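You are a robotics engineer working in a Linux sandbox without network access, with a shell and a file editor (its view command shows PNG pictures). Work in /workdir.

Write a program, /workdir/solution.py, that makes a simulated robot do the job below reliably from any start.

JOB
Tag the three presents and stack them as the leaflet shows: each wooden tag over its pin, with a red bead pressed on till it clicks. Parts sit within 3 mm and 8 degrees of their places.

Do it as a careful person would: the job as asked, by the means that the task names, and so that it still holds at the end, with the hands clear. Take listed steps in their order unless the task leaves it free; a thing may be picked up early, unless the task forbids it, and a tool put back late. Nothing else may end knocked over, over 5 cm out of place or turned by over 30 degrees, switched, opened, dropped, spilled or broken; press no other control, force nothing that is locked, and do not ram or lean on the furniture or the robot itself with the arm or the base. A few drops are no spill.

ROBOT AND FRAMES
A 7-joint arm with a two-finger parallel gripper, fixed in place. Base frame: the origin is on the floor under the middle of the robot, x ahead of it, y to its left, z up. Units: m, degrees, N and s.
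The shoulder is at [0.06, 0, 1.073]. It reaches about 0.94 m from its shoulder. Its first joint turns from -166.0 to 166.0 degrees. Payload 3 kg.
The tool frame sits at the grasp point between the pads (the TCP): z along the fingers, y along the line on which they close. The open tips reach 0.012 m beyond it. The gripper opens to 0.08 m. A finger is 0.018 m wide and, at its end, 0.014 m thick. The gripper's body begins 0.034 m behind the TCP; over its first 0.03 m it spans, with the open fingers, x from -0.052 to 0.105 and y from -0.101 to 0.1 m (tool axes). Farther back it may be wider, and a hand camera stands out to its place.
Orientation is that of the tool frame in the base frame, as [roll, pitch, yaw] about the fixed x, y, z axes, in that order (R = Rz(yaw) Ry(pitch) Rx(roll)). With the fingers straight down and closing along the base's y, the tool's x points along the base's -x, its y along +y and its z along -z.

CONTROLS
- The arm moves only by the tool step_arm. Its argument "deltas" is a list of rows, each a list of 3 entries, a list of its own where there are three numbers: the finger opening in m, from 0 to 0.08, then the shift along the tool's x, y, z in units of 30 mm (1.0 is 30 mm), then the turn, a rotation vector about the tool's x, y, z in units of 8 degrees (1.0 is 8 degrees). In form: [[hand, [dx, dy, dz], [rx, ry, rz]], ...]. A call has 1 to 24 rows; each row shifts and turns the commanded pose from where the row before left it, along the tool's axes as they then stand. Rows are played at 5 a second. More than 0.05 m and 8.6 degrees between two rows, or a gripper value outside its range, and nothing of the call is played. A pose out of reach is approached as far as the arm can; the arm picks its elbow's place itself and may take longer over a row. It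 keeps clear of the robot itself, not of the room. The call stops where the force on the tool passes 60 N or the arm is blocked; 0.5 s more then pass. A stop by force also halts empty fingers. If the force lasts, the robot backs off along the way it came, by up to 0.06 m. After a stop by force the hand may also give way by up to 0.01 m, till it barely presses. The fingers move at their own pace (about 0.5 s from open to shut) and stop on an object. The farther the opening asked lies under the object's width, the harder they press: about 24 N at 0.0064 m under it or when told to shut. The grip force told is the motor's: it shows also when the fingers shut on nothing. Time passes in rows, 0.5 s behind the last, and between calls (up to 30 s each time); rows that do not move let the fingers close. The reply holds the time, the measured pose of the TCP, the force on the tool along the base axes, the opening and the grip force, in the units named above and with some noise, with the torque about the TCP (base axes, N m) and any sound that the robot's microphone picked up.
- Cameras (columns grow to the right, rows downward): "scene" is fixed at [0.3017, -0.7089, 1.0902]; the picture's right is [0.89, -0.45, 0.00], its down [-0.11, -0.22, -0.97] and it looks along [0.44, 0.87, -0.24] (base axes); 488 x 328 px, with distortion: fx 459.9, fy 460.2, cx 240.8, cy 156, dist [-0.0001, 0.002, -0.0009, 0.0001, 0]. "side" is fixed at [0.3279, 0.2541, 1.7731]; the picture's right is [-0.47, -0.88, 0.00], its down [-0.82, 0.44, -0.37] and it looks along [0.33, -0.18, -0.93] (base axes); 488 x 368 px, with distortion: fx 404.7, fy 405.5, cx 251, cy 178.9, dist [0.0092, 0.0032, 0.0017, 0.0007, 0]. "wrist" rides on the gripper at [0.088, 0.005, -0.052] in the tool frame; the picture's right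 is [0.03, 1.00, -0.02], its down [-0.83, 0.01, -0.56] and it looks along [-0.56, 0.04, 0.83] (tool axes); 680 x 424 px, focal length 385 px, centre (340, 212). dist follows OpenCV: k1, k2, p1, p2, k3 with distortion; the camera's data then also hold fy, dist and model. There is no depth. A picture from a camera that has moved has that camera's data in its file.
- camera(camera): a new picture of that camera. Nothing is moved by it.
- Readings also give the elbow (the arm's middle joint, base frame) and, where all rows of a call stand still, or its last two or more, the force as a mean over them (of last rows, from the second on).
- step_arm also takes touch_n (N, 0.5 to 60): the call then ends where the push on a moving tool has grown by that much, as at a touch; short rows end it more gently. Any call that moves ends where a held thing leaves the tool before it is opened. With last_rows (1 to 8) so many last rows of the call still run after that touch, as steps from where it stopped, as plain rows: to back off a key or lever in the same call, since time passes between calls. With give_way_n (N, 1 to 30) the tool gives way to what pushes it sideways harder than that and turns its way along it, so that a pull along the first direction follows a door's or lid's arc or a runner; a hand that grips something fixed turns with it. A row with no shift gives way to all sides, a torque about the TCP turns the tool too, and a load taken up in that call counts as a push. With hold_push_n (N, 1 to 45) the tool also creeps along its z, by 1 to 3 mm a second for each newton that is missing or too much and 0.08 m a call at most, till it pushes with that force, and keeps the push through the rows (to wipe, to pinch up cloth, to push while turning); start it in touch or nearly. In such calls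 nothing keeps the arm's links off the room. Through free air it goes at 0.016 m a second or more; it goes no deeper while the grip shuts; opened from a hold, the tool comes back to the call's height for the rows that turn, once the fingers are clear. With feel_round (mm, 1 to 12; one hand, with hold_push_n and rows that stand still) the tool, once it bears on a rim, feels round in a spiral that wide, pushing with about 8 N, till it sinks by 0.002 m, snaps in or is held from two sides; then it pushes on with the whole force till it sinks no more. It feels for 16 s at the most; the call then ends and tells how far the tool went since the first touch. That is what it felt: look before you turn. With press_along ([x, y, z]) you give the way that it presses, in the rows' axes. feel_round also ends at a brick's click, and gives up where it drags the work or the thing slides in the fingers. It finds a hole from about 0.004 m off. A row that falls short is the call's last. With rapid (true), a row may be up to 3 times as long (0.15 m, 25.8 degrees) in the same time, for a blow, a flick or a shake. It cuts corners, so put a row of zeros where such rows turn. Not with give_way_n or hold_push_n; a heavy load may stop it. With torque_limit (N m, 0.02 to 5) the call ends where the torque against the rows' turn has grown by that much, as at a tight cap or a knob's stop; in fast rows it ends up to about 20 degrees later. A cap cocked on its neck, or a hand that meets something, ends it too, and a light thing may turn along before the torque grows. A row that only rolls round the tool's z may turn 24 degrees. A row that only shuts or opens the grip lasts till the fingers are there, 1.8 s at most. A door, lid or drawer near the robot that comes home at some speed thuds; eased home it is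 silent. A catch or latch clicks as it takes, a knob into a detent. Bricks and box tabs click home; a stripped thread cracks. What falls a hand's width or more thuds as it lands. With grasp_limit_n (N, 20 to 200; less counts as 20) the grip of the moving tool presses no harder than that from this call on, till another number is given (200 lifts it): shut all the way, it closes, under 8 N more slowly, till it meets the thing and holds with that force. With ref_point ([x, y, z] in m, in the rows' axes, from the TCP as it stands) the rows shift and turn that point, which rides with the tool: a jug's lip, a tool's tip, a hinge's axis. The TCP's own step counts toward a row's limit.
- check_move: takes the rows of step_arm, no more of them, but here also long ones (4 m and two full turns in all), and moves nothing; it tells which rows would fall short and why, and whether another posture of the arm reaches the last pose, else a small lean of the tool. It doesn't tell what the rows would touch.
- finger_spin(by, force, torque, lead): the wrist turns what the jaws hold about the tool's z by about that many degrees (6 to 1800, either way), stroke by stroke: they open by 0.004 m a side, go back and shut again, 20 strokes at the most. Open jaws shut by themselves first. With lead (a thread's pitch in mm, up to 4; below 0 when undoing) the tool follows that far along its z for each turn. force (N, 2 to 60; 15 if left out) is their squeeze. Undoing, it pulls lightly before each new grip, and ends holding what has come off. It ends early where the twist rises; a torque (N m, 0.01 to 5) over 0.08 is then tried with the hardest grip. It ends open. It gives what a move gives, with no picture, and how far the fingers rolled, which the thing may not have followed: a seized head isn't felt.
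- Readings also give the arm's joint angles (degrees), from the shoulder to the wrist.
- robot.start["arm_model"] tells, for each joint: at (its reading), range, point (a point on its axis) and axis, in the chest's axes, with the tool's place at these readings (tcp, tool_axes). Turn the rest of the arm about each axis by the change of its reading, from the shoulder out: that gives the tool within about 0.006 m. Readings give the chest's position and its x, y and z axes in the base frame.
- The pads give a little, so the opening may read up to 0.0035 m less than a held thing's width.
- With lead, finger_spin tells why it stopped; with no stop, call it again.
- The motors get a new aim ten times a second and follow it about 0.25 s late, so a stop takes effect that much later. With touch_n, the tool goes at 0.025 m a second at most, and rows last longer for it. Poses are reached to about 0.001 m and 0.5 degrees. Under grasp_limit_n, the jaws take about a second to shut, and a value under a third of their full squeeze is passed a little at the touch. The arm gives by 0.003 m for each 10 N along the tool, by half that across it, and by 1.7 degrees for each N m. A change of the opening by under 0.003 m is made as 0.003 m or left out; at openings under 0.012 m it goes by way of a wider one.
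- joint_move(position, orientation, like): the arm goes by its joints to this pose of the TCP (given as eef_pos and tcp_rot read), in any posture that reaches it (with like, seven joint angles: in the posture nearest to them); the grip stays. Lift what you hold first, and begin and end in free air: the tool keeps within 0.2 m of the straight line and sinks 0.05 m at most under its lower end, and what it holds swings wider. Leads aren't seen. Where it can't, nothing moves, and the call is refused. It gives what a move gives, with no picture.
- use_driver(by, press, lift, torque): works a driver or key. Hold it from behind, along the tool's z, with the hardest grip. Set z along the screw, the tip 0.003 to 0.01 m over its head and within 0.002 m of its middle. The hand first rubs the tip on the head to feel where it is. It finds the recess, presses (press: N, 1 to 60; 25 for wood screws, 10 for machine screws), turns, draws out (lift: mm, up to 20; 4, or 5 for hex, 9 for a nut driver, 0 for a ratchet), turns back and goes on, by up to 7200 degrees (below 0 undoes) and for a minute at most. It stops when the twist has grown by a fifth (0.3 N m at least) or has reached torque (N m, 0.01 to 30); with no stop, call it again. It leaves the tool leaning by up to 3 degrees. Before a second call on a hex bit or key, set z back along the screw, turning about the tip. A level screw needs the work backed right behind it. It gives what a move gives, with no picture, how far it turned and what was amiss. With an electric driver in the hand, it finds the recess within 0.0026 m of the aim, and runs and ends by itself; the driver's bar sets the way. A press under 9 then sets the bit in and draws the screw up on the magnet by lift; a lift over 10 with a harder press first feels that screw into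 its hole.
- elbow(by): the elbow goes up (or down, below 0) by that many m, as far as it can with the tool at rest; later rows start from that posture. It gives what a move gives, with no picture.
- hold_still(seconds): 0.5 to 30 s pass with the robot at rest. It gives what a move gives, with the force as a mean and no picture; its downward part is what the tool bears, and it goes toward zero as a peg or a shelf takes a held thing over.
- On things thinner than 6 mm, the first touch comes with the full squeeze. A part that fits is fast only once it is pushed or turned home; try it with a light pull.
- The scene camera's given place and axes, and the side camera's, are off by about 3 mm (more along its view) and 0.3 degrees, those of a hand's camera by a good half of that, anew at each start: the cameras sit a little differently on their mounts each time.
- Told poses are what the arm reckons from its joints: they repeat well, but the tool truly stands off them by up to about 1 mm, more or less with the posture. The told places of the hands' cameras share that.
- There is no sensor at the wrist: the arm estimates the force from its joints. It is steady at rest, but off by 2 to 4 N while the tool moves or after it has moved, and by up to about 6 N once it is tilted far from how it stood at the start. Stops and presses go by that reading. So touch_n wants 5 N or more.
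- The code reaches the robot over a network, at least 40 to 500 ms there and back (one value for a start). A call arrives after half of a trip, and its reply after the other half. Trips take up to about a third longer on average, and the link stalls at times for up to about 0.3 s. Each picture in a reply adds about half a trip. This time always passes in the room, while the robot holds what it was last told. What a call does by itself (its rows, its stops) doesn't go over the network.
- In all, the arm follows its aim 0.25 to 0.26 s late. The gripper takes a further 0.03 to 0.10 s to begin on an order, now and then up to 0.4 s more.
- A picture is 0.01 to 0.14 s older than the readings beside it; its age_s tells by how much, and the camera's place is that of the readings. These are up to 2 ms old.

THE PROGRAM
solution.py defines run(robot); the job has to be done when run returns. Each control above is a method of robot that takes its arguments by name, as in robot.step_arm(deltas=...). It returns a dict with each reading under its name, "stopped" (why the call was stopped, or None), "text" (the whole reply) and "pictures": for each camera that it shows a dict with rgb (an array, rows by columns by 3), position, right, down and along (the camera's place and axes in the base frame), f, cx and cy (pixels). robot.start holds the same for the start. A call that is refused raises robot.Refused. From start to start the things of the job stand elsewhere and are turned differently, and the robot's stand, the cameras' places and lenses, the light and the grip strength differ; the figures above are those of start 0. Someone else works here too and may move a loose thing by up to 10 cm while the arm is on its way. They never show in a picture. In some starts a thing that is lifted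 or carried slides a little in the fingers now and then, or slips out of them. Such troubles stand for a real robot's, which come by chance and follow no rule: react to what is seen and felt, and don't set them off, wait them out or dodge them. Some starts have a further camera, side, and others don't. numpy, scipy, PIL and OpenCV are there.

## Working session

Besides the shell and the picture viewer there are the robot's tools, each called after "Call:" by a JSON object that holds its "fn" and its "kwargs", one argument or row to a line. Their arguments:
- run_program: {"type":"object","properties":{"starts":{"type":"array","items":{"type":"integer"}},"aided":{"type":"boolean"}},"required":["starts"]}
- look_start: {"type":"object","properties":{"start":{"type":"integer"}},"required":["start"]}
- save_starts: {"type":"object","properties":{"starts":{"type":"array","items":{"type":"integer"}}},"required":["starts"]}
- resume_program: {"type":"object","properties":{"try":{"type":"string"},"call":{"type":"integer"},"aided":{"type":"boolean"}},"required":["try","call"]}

Start 0 reads:
t: 0.0
eef_pos: [0.3462, 0.2954, 1.099]
tcp_rot: [180.0, 0.0, -179.9]
force: [0.0, 0.0, 0.0]
moment: [0.0, 0.0, 0.0]
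gripper_width: 0.0801
grasp_force: 0.0
joint angles: [50.3, -25.2, -4.0, 140.2, -1.9, 64.9, 47.4]
elbow: [0.0261, -0.0499, 1.3939]
chest position: [0.0, -0.0, 1.073]
chest axes: [[1.0, 0.0, 0.0], [0.0, 1.0, 0.0], [0.0, 0.0, 1.0]]
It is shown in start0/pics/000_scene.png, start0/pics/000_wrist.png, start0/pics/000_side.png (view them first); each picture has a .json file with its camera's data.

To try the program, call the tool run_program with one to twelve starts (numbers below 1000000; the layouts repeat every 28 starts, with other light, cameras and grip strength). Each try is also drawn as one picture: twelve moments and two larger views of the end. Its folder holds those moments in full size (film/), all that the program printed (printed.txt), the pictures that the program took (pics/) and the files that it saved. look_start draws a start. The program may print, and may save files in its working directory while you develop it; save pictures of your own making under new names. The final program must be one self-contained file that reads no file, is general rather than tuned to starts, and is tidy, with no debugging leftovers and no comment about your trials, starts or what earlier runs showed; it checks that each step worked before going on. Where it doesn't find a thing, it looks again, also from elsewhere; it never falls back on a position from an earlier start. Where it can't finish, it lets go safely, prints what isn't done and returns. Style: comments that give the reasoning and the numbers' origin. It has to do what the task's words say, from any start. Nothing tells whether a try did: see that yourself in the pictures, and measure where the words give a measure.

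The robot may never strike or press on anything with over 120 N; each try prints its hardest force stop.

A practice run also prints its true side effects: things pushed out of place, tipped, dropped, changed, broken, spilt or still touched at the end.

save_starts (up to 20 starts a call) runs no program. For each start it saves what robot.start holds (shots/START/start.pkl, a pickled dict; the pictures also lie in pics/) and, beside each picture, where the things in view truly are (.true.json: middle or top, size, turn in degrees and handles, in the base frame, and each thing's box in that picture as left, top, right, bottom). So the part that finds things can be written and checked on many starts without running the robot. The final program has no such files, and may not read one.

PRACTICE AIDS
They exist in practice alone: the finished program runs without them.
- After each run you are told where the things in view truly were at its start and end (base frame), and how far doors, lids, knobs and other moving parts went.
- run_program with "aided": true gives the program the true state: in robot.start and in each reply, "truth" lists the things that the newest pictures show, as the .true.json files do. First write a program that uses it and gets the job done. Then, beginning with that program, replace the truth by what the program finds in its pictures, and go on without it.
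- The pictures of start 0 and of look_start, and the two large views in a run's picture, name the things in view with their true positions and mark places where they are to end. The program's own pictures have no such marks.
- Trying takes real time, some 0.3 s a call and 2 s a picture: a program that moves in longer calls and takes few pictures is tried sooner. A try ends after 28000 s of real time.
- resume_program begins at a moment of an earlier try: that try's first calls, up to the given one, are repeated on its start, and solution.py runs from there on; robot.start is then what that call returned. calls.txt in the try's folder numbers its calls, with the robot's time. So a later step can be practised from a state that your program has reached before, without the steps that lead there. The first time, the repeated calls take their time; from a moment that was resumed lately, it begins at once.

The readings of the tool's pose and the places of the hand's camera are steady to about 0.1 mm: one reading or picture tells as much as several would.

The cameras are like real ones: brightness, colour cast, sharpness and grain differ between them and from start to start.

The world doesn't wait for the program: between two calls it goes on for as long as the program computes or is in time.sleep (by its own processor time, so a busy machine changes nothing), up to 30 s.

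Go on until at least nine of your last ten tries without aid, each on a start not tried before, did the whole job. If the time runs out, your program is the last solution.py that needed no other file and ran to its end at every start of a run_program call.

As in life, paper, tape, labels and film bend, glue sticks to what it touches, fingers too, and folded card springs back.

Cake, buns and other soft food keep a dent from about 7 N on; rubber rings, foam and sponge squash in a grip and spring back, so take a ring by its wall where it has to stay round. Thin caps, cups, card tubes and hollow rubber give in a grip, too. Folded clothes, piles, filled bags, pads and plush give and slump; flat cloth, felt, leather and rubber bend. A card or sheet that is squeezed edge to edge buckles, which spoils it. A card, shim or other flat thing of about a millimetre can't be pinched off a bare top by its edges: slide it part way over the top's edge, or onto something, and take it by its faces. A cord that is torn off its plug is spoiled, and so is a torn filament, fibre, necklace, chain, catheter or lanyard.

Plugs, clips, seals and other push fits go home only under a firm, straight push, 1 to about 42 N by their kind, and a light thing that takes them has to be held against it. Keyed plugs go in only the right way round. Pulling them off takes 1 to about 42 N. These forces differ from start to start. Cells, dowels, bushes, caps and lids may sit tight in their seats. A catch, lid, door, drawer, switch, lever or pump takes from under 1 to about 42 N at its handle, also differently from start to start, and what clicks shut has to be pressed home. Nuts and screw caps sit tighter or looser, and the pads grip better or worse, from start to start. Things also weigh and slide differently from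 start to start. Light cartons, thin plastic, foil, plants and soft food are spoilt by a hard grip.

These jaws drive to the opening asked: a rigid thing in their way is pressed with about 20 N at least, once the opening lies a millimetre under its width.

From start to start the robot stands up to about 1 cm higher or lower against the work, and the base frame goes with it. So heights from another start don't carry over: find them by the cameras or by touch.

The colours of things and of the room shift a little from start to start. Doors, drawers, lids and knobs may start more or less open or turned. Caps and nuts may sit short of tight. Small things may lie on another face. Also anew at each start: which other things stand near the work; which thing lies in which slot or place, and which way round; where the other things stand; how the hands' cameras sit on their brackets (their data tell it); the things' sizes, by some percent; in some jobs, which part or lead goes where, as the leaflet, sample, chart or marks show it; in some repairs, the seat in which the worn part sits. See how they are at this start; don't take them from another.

```bash
cd /workdir; ls -laR . | head -50; for f in start0/pics/*.json; do echo $f; cat $f; echo; done; nproc; python3 -V
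```

```text
.:
total 16
drwxr-xr-x  4 agent agent 4096 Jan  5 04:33 .
drwxr-xr-x 22 root  root  4096 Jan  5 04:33 ..
drwxr-xr-x  2 agent agent 4096 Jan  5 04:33 pics
drwxr-xr-x  3 agent agent 4096 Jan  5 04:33 start0

./pics:
total 8
drwxr-xr-x 2 agent agent 4096 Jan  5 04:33 .
drwxr-xr-x 4 agent agent 4096 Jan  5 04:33 ..

./start0:
total 12
drwxr-xr-x 3 agent agent 4096 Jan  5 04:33 .
drwxr-xr-x 4 agent agent 4096 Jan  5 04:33 ..
drwxr-xr-x 2 agent agent 4096 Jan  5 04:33 pics

./start0/pics:
total 888
drwxr-xr-x 2 agent agent   4096 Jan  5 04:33 .
drwxr-xr-x 3 agent agent   4096 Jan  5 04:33 ..
-rw-r--r-- 1 agent agent    277 Jan  1  1970 000_scene.json
-rw-r--r-- 1 agent agent 276270 Jan  1  1970 000_scene.png
-rw-r--r-- 1 agent agent    275 Jan  1  1970 000_side.json
-rw-r--r-- 1 agent agent 270645 Jan  1  1970 000_side.png
-rw-r--r-- 1 agent agent    198 Jan  1  1970 000_wrist.json
-rw-r--r-- 1 agent agent 332516 Jan  1  1970 000_wrist.png
start0/pics/000_scene.json
{"position": [0.3017, -0.7089, 1.0902], "right": [0.8938, -0.4485, 0.0], "down": [-0.1088, -0.2168, -0.9701], "along": [0.4351, 0.8671, -0.2426], "f": 459.9, "cx": 240.8, "cy": 156.0, "fy": 460.2, "dist": [-0.0001, 0.002, -0.0009, 0.0001, 0], "model": "radial", "age_s": 0.101}
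start0/pics/000_side.json
{"position": [0.3279, 0.2541, 1.7731], "right": [-0.4704, -0.8824, 0.0], "down": [-0.819, 0.4366, -0.3724], "along": [0.3286, -0.1752, -0.9281], "f": 404.7, "cx": 251.0, "cy": 178.9, "fy": 405.5, "dist": [0.0092, 0.0032, 0.0017, 0.0007, 0], "model": "radial", "age_s": 0.071}
start0/pics/000_wrist.json
{"position": [0.2589, 0.3003, 1.1528], "right": [-0.0317, 0.9993, 0.0233], "down": [0.8308, 0.0134, 0.5565], "along": [0.5558, 0.0369, -0.8306], "f": 384.6, "cx": 340.0, "cy": 212.0, "age_s": 0.037}
2
Python 3.13.15
```

View /workdir/start0/pics/000_scene.png

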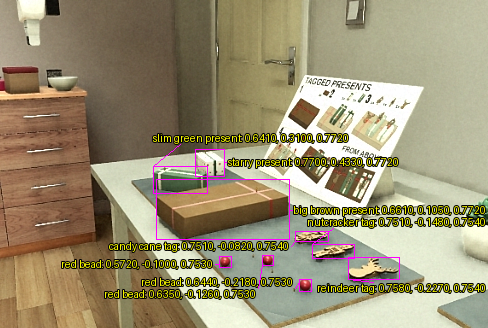

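View /workdir/start0/pics/000_wrist.png

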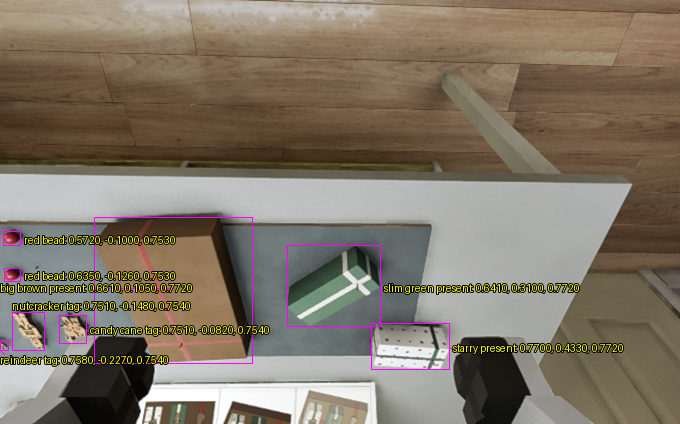

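View /workdir/start0/pics/000_side.png

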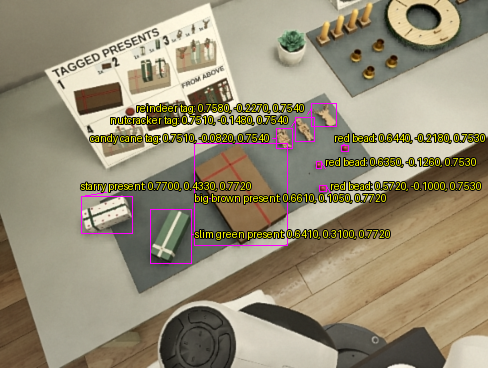

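Call:
{"fn": "save_starts", "kwargs": {
  "starts": [0,1,2,3,4,5,6,7,8,9,10,11,12,13,14,15,16,17,18,19]
}}

```text
shots/0: start.pkl, pics/000_scene.true.json, pics/000_wrist.true.json, pics/000_side.true.json
shots/1: start.pkl, pics/000_scene.true.json, pics/000_wrist.true.json, pics/000_side.true.json
shots/2: start.pkl, pics/000_scene.true.json, pics/000_wrist.true.json, pics/000_side.true.json
shots/3: start.pkl, pics/000_scene.true.json, pics/000_wrist.true.json, pics/000_side.true.json
shots/4: start.pkl, pics/000_scene.true.json, pics/000_wrist.true.json, pics/000_side.true.json
shots/5: start.pkl, pics/000_scene.true.json, pics/000_wrist.true.json, pics/000_side.true.json
shots/6: start.pkl, pics/000_scene.true.json, pics/000_wrist.true.json, pics/000_side.true.json
shots/7: start.pkl, pics/000_scene.true.json, pics/000_wrist.true.json, pics/000_side.true.json
shots/8: start.pkl, pics/000_scene.true.json, pics/000_wrist.true.json, pics/000_side.true.json
shots/9: start.pkl, pics/000_scene.true.json, pics/000_wrist.true.json, pics/000_side.true.json
shots/10: start.pkl, pics/000_scene.true.json, pics/000_wrist.true.json, pics/000_side.true.json
shots/11: start.pkl, pics/000_scene.true.json, pics/000_wrist.true.json, pics/000_side.true.json
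shots/12: start.pkl, pics/000_scene.true.json, pics/000_wrist.true.json, pics/000_side.true.json
shots/13: start.pkl, pics/000_scene.true.json, pics/000_wrist.true.json, pics/000_side.true.json
shots/14: start.pkl, pics/000_scene.true.json, pics/000_wrist.true.json, pics/000_side.true.json
shots/15: start.pkl, pics/000_scene.true.json, pics/000_wrist.true.json, pics/000_side.true.json
shots/16: start.pkl, pics/000_scene.true.json, pics/000_wrist.true.json, pics/000_side.true.json
shots/17: start.pkl, pics/000_scene.true.json, pics/000_wrist.true.json, pics/000_side.true.json
shots/18: start.pkl, pics/000_scene.true.json, pics/000_wrist.true.json, pics/000_side.true.json
shots/19: start.pkl, pics/000_scene.true.json, pics/000_wrist.true.json, pics/000_side.true.json
```

Call:
{"fn": "look_start", "kwargs": {
  "start": 1
}}

```text
t: 0.0
eef_pos: [0.4756, 0.0645, 1.0354]
tcp_rot: [180.0, 0.0, -180.0]
force: [0.0, 0.0, 0.0]
moment: [0.0, 0.0, 0.0]
gripper_width: 0.0799
grasp_force: 0.0
joint angles: [8.8, -19.6, 0.1, 145.1, 0.0, 54.4, 8.8]
elbow: [0.032, -0.0039, 1.3979]
chest position: [-0.0, 0.0, 1.073]
chest axes: [[1.0, 0.0002, 0.0], [-0.0002, 1.0, 0.0], [0.0, 0.0, 1.0]]
pictures: runs/002_start1/pics/000_scene.png, runs/002_start1/pics/000_wrist.png, runs/002_start1/pics/000_side.png
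```

```bash
cd /workdir; ls shots/0 shots/0/pics; cat shots/0/pics/*.true.json; python3 -c "
import pickle
d=pickle.load(open('shots/0/start.pkl','rb'))
for k,v in d.items():
    if k!='pictures': print(k,v)
for k,v in d['pictures'].items(): print(k,{a:(b if a!='rgb' else b.shape) for a,b in v.items()})
"
```

```text
shots/0:
pics
start.pkl

shots/0/pics:
000_scene.json
000_scene.png
000_scene.true.json
000_side.json
000_side.png
000_side.true.json
000_wrist.json
000_wrist.png
000_wrist.true.json
{"time_s": 0.0, "things": [{"name": "big brown present", "centre": [0.661, 0.105, 0.772], "size": [0.234, 0.14, 0.054], "yaw": -175.0, "tilt": 0, "foot_top_z": [0.746, 0.799], "box": [156, 179, 289, 239]}, {"name": "slim green present", "centre": [0.641, 0.31, 0.772], "size": [0.05, 0.122, 0.054], "yaw": 40.0, "tilt": 0, "foot_top_z": [0.746, 0.799], "box": [153, 166, 207, 193]}, {"name": "starry present", "centre": [0.77, 0.433, 0.772], "size": [0.05, 0.108, 0.054], "yaw": -6.0, "tilt": 0, "foot_top_z": [0.746, 0.799], "box": [195, 149, 224, 176]}, {"name": "reindeer tag", "centre": [0.758, -0.227, 0.754], "size": [0.053, 0.076, 0.003], "yaw": -84.0, "tilt": 0, "foot_top_z": [0.753, 0.756], "box": [348, 257, 399, 279]}, {"name": "nutcracker tag", "centre": [0.751, -0.148, 0.754], "size": [0.027, 0.083, 0.003], "yaw": -90.0, "tilt": 0, "foot_top_z": [0.753, 0.756], "box": [312, 244, 354, 258]}, {"name": "candy cane tag", "centre": [0.751, -0.082, 0.754], "size": [0.035, 0.071, 0.003], "yaw": -89.0, "tilt": 0, "foot_top_z": [0.753, 0.756], "box": [295, 231, 328, 241]}, {"name": "red bead", "centre": [0.644, -0.218, 0.753], "size": [0.017, 0.017, 0.015], "yaw": 16.0, "tilt": 0, "foot_top_z": [0.746, 0.761], "box": [299, 279, 311, 291]}, {"name": "red bead", "centre": [0.572, -0.1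, 0.753], "size": [0.017, 0.017, 0.015], "yaw": 144.0, "tilt": 0, "foot_top_z": [0.746, 0.761], "box": [219, 256, 231, 267]}, {"name": "red bead", "centre": [0.635, -0.126, 0.753], "size": [0.017, 0.017, 0.015], "yaw": 122.0, "tilt": 0, "foot_top_z": [0.746, 0.761], "box": [262, 255, 273, 265]}]}{"time_s": 0.0, "things": [{"name": "big brown present", "centre": [0.661, 0.105, 0.772], "size": [0.234, 0.14, 0.054], "yaw": -175.0, "tilt": 0, "foot_top_z": [0.746, 0.799], "box": [194, 143, 287, 245]}, {"name": "slim green present", "centre": [0.641, 0.31, 0.772], "size": [0.05, 0.122, 0.054], "yaw": 40.0, "tilt": 0, "foot_top_z": [0.746, 0.799], "box": [150, 209, 191, 263]}, {"name": "starry present", "centre": [0.77, 0.433, 0.772], "size": [0.05, 0.108, 0.054], "yaw": -6.0, "tilt": 0, "foot_top_z": [0.746, 0.799], "box": [81, 196, 132, 233]}, {"name": "reindeer tag", "centre": [0.758, -0.227, 0.754], "size": [0.053, 0.076, 0.003], "yaw": -84.0, "tilt": 0, "foot_top_z": [0.753, 0.756], "box": [311, 103, 336, 126]}, {"name": "nutcracker tag", "centre": [0.751, -0.148, 0.754], "size": [0.027, 0.083, 0.003], "yaw": -90.0, "tilt": 0, "foot_top_z": [0.753, 0.756], "box": [295, 117, 314, 141]}, {"name": "candy cane tag", "centre": [0.751, -0.082, 0.754], "size": [0.035, 0.071, 0.003], "yaw": -89.0, "tilt": 0, "foot_top_z": [0.753, 0.756], "box": [276, 128, 292, 148]}, {"name": "red bead", "centre": [0.644, -0.218, 0.753], "size": [0.017, 0.017, 0.015], "yaw": 16.0, "tilt": 0, "foot_top_z": [0.746, 0.761], "box": [341, 145, 348, 151]}, {"name": "red bead", "centre": [0.572, -0.1, 0.753], "size": [0.017, 0.017, 0.015], "yaw": 144.0, "tilt": 0, "foot_top_z": [0.746, 0.761], "box": [319, 185, 326, 191]}, {"name": "red bead", "centre": [0.635, -0.126, 0.753], "size": [0.017, 0.017, 0.015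], "yaw": 122.0, "tilt": 0, "foot_top_z": [0.746, 0.761], "box": [316, 161, 321, 168]}]}{"time_s": 0.0, "things": [{"name": "big brown present", "centre": [0.661, 0.105, 0.772], "size": [0.234, 0.14, 0.054], "yaw": -175.0, "tilt": 0, "foot_top_z": [0.746, 0.799], "box": [94, 217, 252, 363]}, {"name": "slim green present", "centre": [0.641, 0.31, 0.772], "size": [0.05, 0.122, 0.054], "yaw": 40.0, "tilt": 0, "foot_top_z": [0.746, 0.799], "box": [287, 245, 380, 326]}, {"name": "starry present", "centre": [0.77, 0.433, 0.772], "size": [0.05, 0.108, 0.054], "yaw": -6.0, "tilt": 0, "foot_top_z": [0.746, 0.799], "box": [371, 323, 449, 369]}, {"name": "reindeer tag", "centre": [0.758, -0.227, 0.754], "size": [0.053, 0.076, 0.003], "yaw": -84.0, "tilt": 0, "foot_top_z": [0.753, 0.756], "box": [0, 341, 8, 350]}, {"name": "nutcracker tag", "centre": [0.751, -0.148, 0.754], "size": [0.027, 0.083, 0.003], "yaw": -90.0, "tilt": 0, "foot_top_z": [0.753, 0.756], "box": [12, 312, 44, 350]}, {"name": "candy cane tag", "centre": [0.751, -0.082, 0.754], "size": [0.035, 0.071, 0.003], "yaw": -89.0, "tilt": 0, "foot_top_z": [0.753, 0.756], "box": [59, 315, 86, 343]}, {"name": "red bead", "centre": [0.644, -0.218, 0.753], "size": [0.017, 0.017, 0.015], "yaw": 16.0, "tilt": 0, "foot_top_z": [0.746, 0.761]}, {"name": "red bead", "centre": [0.572, -0.1, 0.753], "size": [0.017, 0.017, 0.015], "yaw": 144.0, "tilt": 0, "foot_top_z": [0.746, 0.761], "box": [3, 231, 20, 245]}, {"name": "red bead", "centre": [0.635, -0.126, 0.753], "size": [0.017, 0.017, 0.015], "yaw": 122.0, "tilt": 0, "foot_top_z": [0.746, 0.761], "box": [4, 268, 20, 281]}]}stopped None
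text t: 0.0
eef_pos: [0.3462, 0.2954, 1.099]
tcp_rot: [180.0, 0.0, -179.9]
force: [0.0, 0.0, 0.0]
moment: [0.0, 0.0, 0.0]
gripper_width: 0.0801
grasp_force: 0.0
joint angles: [50.3, -25.2, -4.0, 140.2, -1.9, 64.9, 47.4]
elbow: [0.0261, -0.0499, 1.3939]
chest position: [0.0, -0.0, 1.073]
chest axes: [[1.0, 0.0, 0.0], [0.0, 1.0, 0.0], [0.0, 0.0, 1.0]]
t 0.0
eef_pos [0.3462, 0.2954, 1.099]
tcp_rot [180.0, 0.0, -179.9]
force [0.0, 0.0, 0.0]
moment [0.0, 0.0, 0.0]
gripper_width 0.0801
grasp_force 0.0
joint angles [50.3, -25.2, -4.0, 140.2, -1.9, 64.9, 47.4]
elbow [0.0261, -0.0499, 1.3939]
chest position [0.0, -0.0, 1.073]
chest axes [[1.0, 0.0, 0.0], [0.0, 1.0, 0.0], [0.0, 0.0, 1.0]]
arm_model {'at': [50.29, -25.19, -3.95, 140.21, -1.87, 64.94, 47.44], 'range': [[-164.0, 164.0], [-99.0, 99.0], [-164.0, 164.0], [6.0, 174.0], [-164.0, 164.0], [-33.0, 179.0], [-209.0, 119.0]], 'point': [[0.06, 0.0, 0.0], [0.06, 0.0, 0.0], [-0.0259, -0.1034, 0.286], [0.026, -0.0498, 0.321], [0.2866, 0.2306, 0.233], [0.2866, 0.2306, 0.233], [0.3461, 0.2955, 0.126]], 'axis': [[0.0, 0.0, 1.0], [-0.7693, 0.6389, 0.0], [-0.2719, -0.3274, 0.9049], [-0.7276, 0.6854, 0.0293], [0.612, 0.6678, -0.4236], [-0.7373, 0.6756, -0.0002], [0.0001, -0.0002, -1.0]], 'slides': [False, False, False, False, False, False, False], 'tcp': [0.3461, 0.2954, 0.026], 'tool_axes': [[-1.0, -0.0011, -0.0001], [-0.0011, 1.0, -0.0002], [0.0001, -0.0002, -1.0]]}
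scene {'position': array([ 0.3017, -0.7089,  1.0902]), 'right': array([ 0.8938, -0.4485,  0.    ]), 'down': array([-0.1088, -0.2168, -0.9701]), 'along': array([ 0.4351,  0.8671, -0.2426]), 'f': 459.9, 'cx': 240.8, 'cy': 156.0, 'fy': 460.2, 'dist': array([-0.0001,  0.002 , -0.0009,  0.0001,  0.    ]), 'model': 'radial', 'age_s': 0.101, 'rgb': (328, 488, 3)}
wrist {'position': array([0.2589, 0.3003, 1.1528]), 'right': array([-0.0317,  0.9993,  0.0233]), 'down': array([0.8308, 0.0134, 0.5565]), 'along': array([ 0.5558,  0.0369, -0.8306]), 'f': 384.6, 'cx': 340.0, 'cy': 212.0, 'age_s': 0.037, 'rgb': (424, 680, 3)}
side {'position': array([0.3279, 0.2541, 1.7731]), 'right': array([-0.4704, -0.8824,  0.    ]), 'down': array([-0.819 ,  0.4366, -0.3724]), 'along': array([ 0.3286, -0.1752, -0.9281]), 'f': 404.7, 'cx': 251.0, 'cy': 178.9, 'fy': 405.5, 'dist': array([0.0092, 0.0032, 0.0017, 0.0007, 0.    ]), 'model': 'radial', 'age_s': 0.071, 'rgb': (368, 488, 3)}
```

View /workdir/runs/002_start1/pics/000_scene.png

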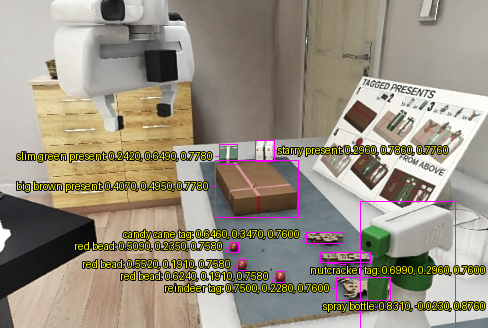

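View /workdir/runs/002_start1/pics/000_wrist.png

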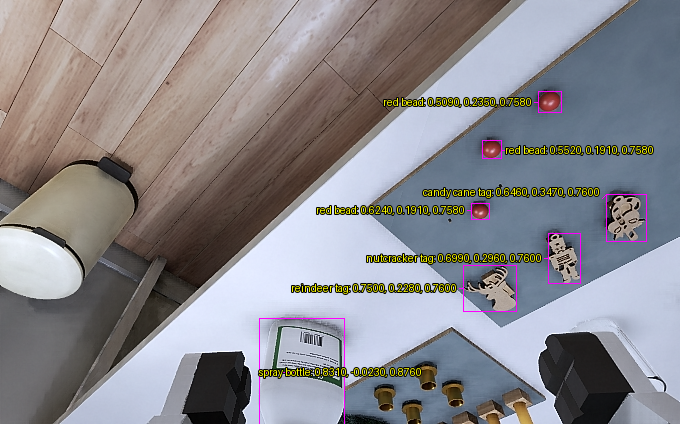

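Call:
{"fn": "save_starts", "kwargs": {
  "starts": [20,21,22,23,24,25,26,27,28,29,30,31,32,33,34,35,36,37,38,39]
}}

```text
shots/20: start.pkl, pics/000_scene.true.json, pics/000_wrist.true.json, pics/000_side.true.json
shots/21: start.pkl, pics/000_scene.true.json, pics/000_wrist.true.json, pics/000_side.true.json
shots/22: start.pkl, pics/000_scene.true.json, pics/000_wrist.true.json, pics/000_side.true.json
shots/23: start.pkl, pics/000_scene.true.json, pics/000_wrist.true.json, pics/000_side.true.json
shots/24: start.pkl, pics/000_scene.true.json, pics/000_wrist.true.json, pics/000_side.true.json
shots/25: start.pkl, pics/000_scene.true.json, pics/000_wrist.true.json, pics/000_side.true.json
shots/26: start.pkl, pics/000_scene.true.json, pics/000_wrist.true.json, pics/000_side.true.json
shots/27: start.pkl, pics/000_scene.true.json, pics/000_wrist.true.json, pics/000_side.true.json
shots/28: start.pkl, pics/000_scene.true.json, pics/000_wrist.true.json, pics/000_side.true.json
shots/29: start.pkl, pics/000_scene.true.json, pics/000_wrist.true.json, pics/000_side.true.json
shots/30: start.pkl, pics/000_scene.true.json, pics/000_wrist.true.json, pics/000_side.true.json
shots/31: start.pkl, pics/000_scene.true.json, pics/000_wrist.true.json, pics/000_side.true.json
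shots/32: start.pkl, pics/000_scene.true.json, pics/000_wrist.true.json, pics/000_side.true.json
shots/33: start.pkl, pics/000_scene.true.json, pics/000_wrist.true.json, pics/000_side.true.json
shots/34: start.pkl, pics/000_scene.true.json, pics/000_wrist.true.json, pics/000_side.true.json
shots/35: start.pkl, pics/000_scene.true.json, pics/000_wrist.true.json, pics/000_side.true.json
shots/36: start.pkl, pics/000_scene.true.json, pics/000_wrist.true.json, pics/000_side.true.json
shots/37: start.pkl, pics/000_scene.true.json, pics/000_wrist.true.json, pics/000_side.true.json
shots/38: start.pkl, pics/000_scene.true.json, pics/000_wrist.true.json, pics/000_side.true.json
shots/39: start.pkl, pics/000_scene.true.json, pics/000_wrist.true.json, pics/000_side.true.json
```

```bash
cd /workdir; mkdir -p dev v; cat > dev/util.py <<'E'
import json,pickle,glob,numpy as np,cv2
def truth(s):
    T={}
    for f in sorted(glob.glob(f'/workdir/shots/{s}/pics/*.true.json')):
        for t in json.load(open(f))['things']:
            T[(t['name'],tuple(t.get('centre',t.get('top',[]))))]=t
    return list(T.values())
def start(s): return pickle.load(open(f'/workdir/shots/{s}/start.pkl','rb'))
def sheet(ims,cols,path,labels=None):
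    h=max(i.shape[0] for i in ims);w=max(i.shape[1] for i in ims)
    rows=(len(ims)+cols-1)//cols
    S=np.zeros((rows*h,cols*w,3),np.uint8)
    for k,i in enumerate(ims):
        if i.ndim==2: i=np.dstack([i]*3)
        S[k//cols*h:k//cols*h+i.shape[0],k%cols*w:k%cols*w+i.shape[1]]=i
        if labels is not None: cv2.putText(S,str(labels[k]),(k%cols*w+4,k//cols*h+18),0,0.6,(255,255,0),2)
    cv2.imwrite(path,S[...,::-1])
E
cd dev; python3 -c "
from util import *
for s in range(30):
    d=start(s);print(s,d['eef_pos'],d['tcp_rot'],list(d['pictures']),d['pictures']['scene']['position'], d['chest position'])
    for t in truth(s): print('    ',t['name'][:12],t.get('centre'),t.get('size'),t.get('yaw'),t.get('tilt') or '')
" | head -150
python3 -c "
from util import *
for c in ['scene','wrist']:
  for a in (0,1):
    r=range(a*14,a*14+14)
    sheet([cv2.resize(start(s)['pictures'][c]['rgb'],(488,328)) for s in r],4,f'../v/{c}{a}.png',list(r))
"
```

```text
0 [0.3462, 0.2954, 1.099] [180.0, 0.0, -179.9] ['scene', 'wrist', 'side'] [ 0.3017 -0.7089  1.0902] [0.0, -0.0, 1.073]
     big brown pr [0.661, 0.105, 0.772] [0.234, 0.14, 0.054] -175.0 
     slim green p [0.641, 0.31, 0.772] [0.05, 0.122, 0.054] 40.0 
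     starry prese [0.77, 0.433, 0.772] [0.05, 0.108, 0.054] -6.0 
     reindeer tag [0.758, -0.227, 0.754] [0.053, 0.076, 0.003] -84.0 
     nutcracker t [0.751, -0.148, 0.754] [0.027, 0.083, 0.003] -90.0 
     candy cane t [0.751, -0.082, 0.754] [0.035, 0.071, 0.003] -89.0 
     red bead [0.644, -0.218, 0.753] [0.017, 0.017, 0.015] 16.0 
     red bead [0.572, -0.1, 0.753] [0.017, 0.017, 0.015] 144.0 
     red bead [0.635, -0.126, 0.753] [0.017, 0.017, 0.015] 122.0 
1 [0.4756, 0.0645, 1.0354] [180.0, 0.0, -180.0] ['scene', 'wrist', 'side'] [ 0.8596 -0.3318  1.1439] [-0.0, 0.0, 1.073]
     big brown pr [0.407, 0.495, 0.778] [0.242, 0.145, 0.056] 134.0 
     slim green p [0.242, 0.649, 0.778] [0.052, 0.126, 0.056] 31.0 
     starry prese [0.296, 0.786, 0.776] [0.052, 0.111, 0.056] -156.0 6
     reindeer tag [0.75, 0.228, 0.76] [0.055, 0.079, 0.003] 127.0 
     nutcracker t [0.699, 0.296, 0.76] [0.028, 0.086, 0.003] 118.0 
     candy cane t [0.646, 0.347, 0.76] [0.036, 0.073, 0.003] 122.0 
     red bead [0.624, 0.191, 0.758] [0.017, 0.017, 0.016] -137.0 
     red bead [0.552, 0.191, 0.758] [0.017, 0.017, 0.016] -34.0 
     red bead [0.509, 0.235, 0.758] [0.017, 0.017, 0.016] -128.0 
     spray bottle [0.831, -0.023, 0.876] [0.111, 0.058, 0.27] 66.0 
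2 [0.4428, 0.1985, 1.0324] [-180.0, 0.0, 180.0] ['scene', 'wrist', 'side'] [ 1.0376 -0.0186  1.1924] [0.0, 0.0001, 1.0728]
     big brown pr [0.31, 0.388, 0.784] [0.233, 0.14, 0.054] -174.0 
     slim green p [0.135, 0.502, 0.784] [0.05, 0.121, 0.054] 170.0 
     starry prese [0.007, 0.635, 0.784] [0.05, 0.107, 0.054] 8.0 
     reindeer tag [0.639, 0.439, 0.766] [0.053, 0.076, 0.003] -28.0 
     nutcracker t [0.555, 0.45, 0.766] [0.027, 0.083, 0.003] -174.0 
     candy cane t [0.485, 0.47, 0.766] [0.035, 0.071, 0.003] 179.0 
     red bead [0.467, 0.306, 0.764] [0.017, 0.017, 0.015] -117.0 
     red bead [0.673, 0.367, 0.756] [0.017, 0.017, 0.015] 151.0 
     red bead [0.57, 0.309, 0.764] [0.017, 0.017, 0.015] 43.0 
     tagging boar [0.316, 0.454, 0.756] [0.709, 0.271, 0.016] -14.0 
     succulent [0.801, 0.236, 0.801] [0.084, 0.084, 0.105] 136.0 
3 [0.3811, 0.4101, 1.0648] [-180.0, 0.0, 179.9] ['scene', 'wrist', 'side'] [ 0.4611 -0.8478  1.216 ] [0.0001, -0.0002, 1.0729]
     big brown pr [0.665, 0.41, 0.774] [0.234, 0.141, 0.054] -67.0 
     slim green p [0.532, 0.588, 0.774] [0.051, 0.122, 0.054] 132.0 
     starry prese [0.403, 0.7, 0.771] [0.051, 0.108, 0.054] -81.0 7
     reindeer tag [0.849, 0.156, 0.756] [0.053, 0.076, 0.003] 127.0 
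     nutcracker t [0.797, 0.212, 0.756] [0.027, 0.084, 0.003] -24.0 
     candy cane t [0.762, 0.271, 0.756] [0.035, 0.071, 0.003] -66.0 
     red bead [0.634, 0.145, 0.755] [0.017, 0.017, 0.015] 141.0 
     red bead [0.768, 0.121, 0.755] [0.017, 0.017, 0.015] -157.0 
     red bead [0.731, 0.199, 0.755] [0.017, 0.017, 0.015] 18.0 
     tagging boar [0.627, 0.384, 0.747] [0.712, 0.272, 0.016] -58.0 
4 [0.5167, 0.214, 1.034] [-180.0, 0.0, -180.0] ['scene', 'wrist', 'side'] [ 0.8192 -0.2064  1.2021] [0.0002, -0.0001, 1.0729]
     big brown pr [0.473, 0.604, 0.78] [0.231, 0.139, 0.053] 165.0 
     slim green p [0.309, 0.665, 0.78] [0.05, 0.12, 0.053] 163.0 
     starry prese [0.207, 0.83, 0.78] [0.05, 0.106, 0.053] 75.0 
     reindeer tag [0.738, 0.442, 0.762] [0.052, 0.075, 0.003] -47.0 
     nutcracker t [0.672, 0.486, 0.762] [0.027, 0.082, 0.003] -19.0 
     candy cane t [0.616, 0.518, 0.762] [0.035, 0.07, 0.003] 142.0 
     red bead [0.677, 0.314, 0.761] [0.016, 0.016, 0.015] -110.0 
     red bead [0.551, 0.365, 0.761] [0.016, 0.016, 0.015] 20.0 
     red bead [0.578, 0.378, 0.761] [0.016, 0.016, 0.015] 58.0 
     tagging boar [0.447, 0.555, 0.753] [0.702, 0.268, 0.016] -32.0 
5 [0.3994, 0.0934, 1.0172] [180.0, 0.1, 180.0] ['scene', 'wrist', 'side'] [-0.4677  0.395   1.1285] [-0.0001, -0.0001, 1.0731]
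     big brown pr [0.447, 0.506, 0.78] [0.232, 0.139, 0.053] 20.0 
     slim green p [0.243, 0.844, 0.771] [0.05, 0.12, 0.053] -37.0 
     starry prese [0.381, 0.704, 0.78] [0.05, 0.107, 0.053] 180.0 
     reindeer tag [0.752, 0.305, 0.762] [0.052, 0.076, 0.003] -58.0 
     nutcracker t [0.7, 0.361, 0.762] [0.027, 0.083, 0.003] 137.0 
     candy cane t [0.653, 0.412, 0.762] [0.035, 0.07, 0.003] -74.0 
     red bead [0.684, 0.258, 0.761] [0.017, 0.017, 0.015] 12.0 
     red bead [0.554, 0.292, 0.761] [0.017, 0.017, 0.015] 90.0 
     red bead [0.711, 0.223, 0.761] [0.017, 0.017, 0.015] -76.0 
     succulent [0.759, 0.025, 0.797] [0.084, 0.084, 0.105] -51.0 
6 [0.2701, 0.3673, 1.0416] [180.0, 0.0, 180.0] ['scene', 'wrist', 'side'] [ 0.7494 -0.3686  1.1302] [0.0002, 0.0002, 1.0729]
     big brown pr [0.557, 0.556, 0.782] [0.239, 0.144, 0.055] -60.0 
     slim green p [0.465, 0.452, 0.782] [0.052, 0.124, 0.055] -128.0 
     starry prese [0.304, 0.732, 0.782] [0.052, 0.11, 0.055] 38.0 
     reindeer tag [0.793, 0.29, 0.764] [0.054, 0.078, 0.003] 130.0 
     nutcracker t [0.737, 0.354, 0.764] [0.028, 0.085, 0.003] 135.0 
     candy cane t [0.692, 0.406, 0.764] [0.036, 0.073, 0.003] 107.0 
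     red bead [0.584, 0.274, 0.762] [0.017, 0.017, 0.016] 6.0 
     red bead [0.589, 0.305, 0.762] [0.017, 0.017, 0.016] 109.0 
     red bead [0.691, 0.23, 0.762] [0.017, 0.017, 0.016] -1.0 
     tagging boar [0.545, 0.507, 0.754] [0.728, 0.278, 0.016] -52.0 
7 [0.4364, 0.3008, 0.9987] [-180.0, 0.0, 179.9] ['scene', 'wrist', 'side'] [ 0.4363 -0.7503  1.2198] [-0.0001, -0.0001, 1.073]
     big brown pr [0.507, 0.495, 0.771] [0.242, 0.145, 0.056] 142.0 
     slim green p [0.342, 0.464, 0.771] [0.052, 0.126, 0.056] 21.0 
     starry prese [0.273, 0.681, 0.771] [0.052, 0.111, 0.056] 109.0 
     reindeer tag [0.733, 0.253, 0.752] [0.055, 0.079, 0.003] 121.0 
     nutcracker t [0.686, 0.312, 0.752] [0.028, 0.086, 0.003] -70.0 
     candy cane t [0.63, 0.366, 0.752] [0.036, 0.073, 0.003] 136.0 
     red bead [0.588, 0.305, 0.751] [0.017, 0.017, 0.016] 16.0 
     red bead [0.511, 0.261, 0.751] [0.017, 0.017, 0.016] -83.0 
     red bead [0.65, 0.245, 0.751] [0.017, 0.017, 0.016] 27.0 
     tagging boar [0.475, 0.453, 0.742] [0.736, 0.281, 0.016] -48.0 
8 [0.0417, 0.515, 1.0245] [180.0, 0.0, 179.9] ['scene', 'wrist', 'side'] [ 0.6931 -0.3733  1.2788] [0.0001, 0.0, 1.0728]
     big brown pr [0.43, 0.481, 0.784] [0.237, 0.142, 0.054] -35.0 
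     slim green p [0.349, 0.348, 0.784] [0.051, 0.123, 0.054] -111.0 
     starry prese [0.167, 0.723, 0.784] [0.051, 0.109, 0.054] 77.0 
     reindeer tag [0.693, 0.298, 0.766] [0.053, 0.077, 0.003] 157.0 
     nutcracker t [0.625, 0.354, 0.766] [0.027, 0.084, 0.003] 127.0 
     candy cane t [0.567, 0.387, 0.766] [0.036, 0.072, 0.003] -11.0 
     red bead [0.65, 0.217, 0.765] [0.017, 0.017, 0.015] -24.0 
     red bead [0.542, 0.339, 0.765] [0.017, 0.017, 0.015] 12.0 
     red bead [0.577, 0.171, 0.765] [0.017, 0.017, 0.015] -156.0 
9 [0.1894, -0.3228, 1.0217] [180.0, 0.0, -180.0] ['scene', 'wrist', 'side'] [-0.4492 -0.9395  1.1403] [-0.0, 0.0001, 1.073]
     big brown pr [0.687, -0.264, 0.781] [0.233, 0.14, 0.054] 169.0 
     slim green p [0.686, -0.061, 0.781] [0.05, 0.121, 0.054] -94.0 
     starry prese [0.742, 0.125, 0.781] [0.05, 0.107, 0.054] 74.0 
     reindeer tag [0.695, -0.52, 0.763] [0.053, 0.076, 0.003] 59.0 
     nutcracker t [0.703, -0.447, 0.763] [0.027, 0.083, 0.003] -116.0 
     candy cane t [0.721, -0.375, 0.763] [0.035, 0.071, 0.003] 69.0 
     red bead [0.555, -0.388, 0.762] [0.017, 0.017, 0.015] -126.0 
     red bead [0.61, -0.486, 0.762] [0.017, 0.017, 0.015] -123.0 
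     red bead [0.586, -0.421, 0.762] [0.017, 0.017, 0.015] -163.0 
10 [0.0588, 0.498, 1.0986] [180.0, 0.0, 180.0] ['scene', 'wrist', 'side'] [ 0.2412 -0.3573  1.244 ] [-0.0001, 0.0001, 1.073]
     big brown pr [0.476, 0.52, 0.78] [0.246, 0.148, 0.057] -105.0 
     slim green p [0.248, 0.655, 0.78] [0.053, 0.128, 0.057] 166.0 
     starry prese [0.25, 0.786, 0.78] [0.053, 0.113, 0.057] -40.0 
     reindeer tag [0.723, 0.293, 0.761] [0.056, 0.08, 0.003] -75.0 
     nutcracker t [0.671, 0.354, 0.761] [0.028, 0.088, 0.003] 151.0 
     candy cane t [0.624, 0.407, 0.761] [0.037, 0.075, 0.003] -82.0 
     red bead [0.642, 0.227, 0.759] [0.018, 0.018, 0.016] 35.0 
     red bead [0.497, 0.302, 0.759] [0.018, 0.018, 0.016] -10.0 
     red bead [0.621, 0.173, 0.759] [0.018, 0.018, 0.016] 159.0 
11 [0.3955, 0.3032, 1.0974] [180.0, 0.0, -180.0] ['scene', 'wrist', 'side'] [ 0.7065 -0.1959  1.1813] [0.0, -0.0, 1.0728]
     big brown pr [0.43, 0.615, 0.777] [0.233, 0.14, 0.054] -37.0 
     slim green p [0.263, 0.568, 0.777] [0.05, 0.121, 0.054] 45.0 
     starry prese [0.153, 0.77, 0.777] [0.05, 0.107, 0.054] -103.0 
     reindeer tag [0.709, 0.455, 0.759] [0.053, 0.076, 0.003] 132.0 
     nutcracker t [0.638, 0.494, 0.759] [0.027, 0.083, 0.003] -19.0 
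     candy cane t [0.576, 0.534, 0.759] [0.035, 0.071, 0.003] 169.0 
     red bead [0.617, 0.425, 0.758] [0.017, 0.017, 0.015] 10.0 
     red bead [0.652, 0.429, 0.758] [0.017, 0.017, 0.015] -31.0 
     red bead [0.553, 0.457, 0.758] [0.017, 0.017, 0.015] -154.0 
     tagging boar [0.412, 0.58, 0.75] [0.709, 0.27, 0.016] -34.0 
12 [0.4651, 0.205, 1.1095] [-180.0, 0.0, -180.0] ['scene', 'wrist', 'side'] [-0.3569  0.4898  1.2004] [0.0001, -0.0002, 1.073]
     big brown pr [0.519, 0.48, 0.774] [0.238, 0.143, 0.055] 46.0 
     slim green p [0.469, 0.66, 0.774] [0.051, 0.124, 0.055] -2.0 
     starry prese [0.349, 0.737, 0.774] [0.051, 0.109, 0.055] 80.0 
     reindeer tag [0.775, 0.232, 0.756] [0.054, 0.077, 0.003] 126.0 
     nutcracker t [0.725, 0.3, 0.756] [0.027, 0.085, 0.003] 113.0 
     candy cane t [0.674, 0.352, 0.756] [0.036, 0.072, 0.003] 128.0 
     red bead [0.722, 0.16, 0.755] [0.017, 0.017, 0.015] 98.0 
     red bead [0.668, 0.185, 0.755] [0.017, 0.017, 0.015] 139.0 
     red bead [0.562, 0.222, 0.755] [0.017, 0.017, 0.015] -100.0 
     tagging boar [0.532, 0.449, 0.747] [0.723, 0.276, 0.016] -52.0 
13 [0.488, -0.0101, 1.0651] [180.0, 0.0, 180.0] ['scene', 'wrist', 'side'] [ 0.8252 -0.3569  1.1465] [0.0, 0.0003, 1.0729]
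     big brown pr [0.439, 0.526, 0.769] [0.243, 0.146, 0.056] -52.0 
     slim green p [0.242, 0.726, 0.769] [0.052, 0.126, 0.056] -9.0 
     starry prese [0.324, 0.647, 0.769] [0.052, 0.112, 0.056] -47.0 
     reindeer tag [0.728, 0.323, 0.751] [0.055, 0.079, 0.003] 130.0 
     nutcracker t [0.667, 0.386, 0.751] [0.028, 0.087, 0.003] 171.0 
     candy cane t [0.612, 0.429, 0.751] [0.036, 0.074, 0.003] -61.0 
     red bead [0.656, 0.211, 0.749] [0.017, 0.017, 0.016] -132.0 
     red bead [0.505, 0.299, 0.749] [0.017, 0.017, 0.016] -31.0 
     red bead [0.678, 0.288, 0.749] [0.017, 0.017, 0.016] 98.0 Exception ignored on flushing sys.stdout:
BrokenPipeError: [Errno 32] Broken pipe
```

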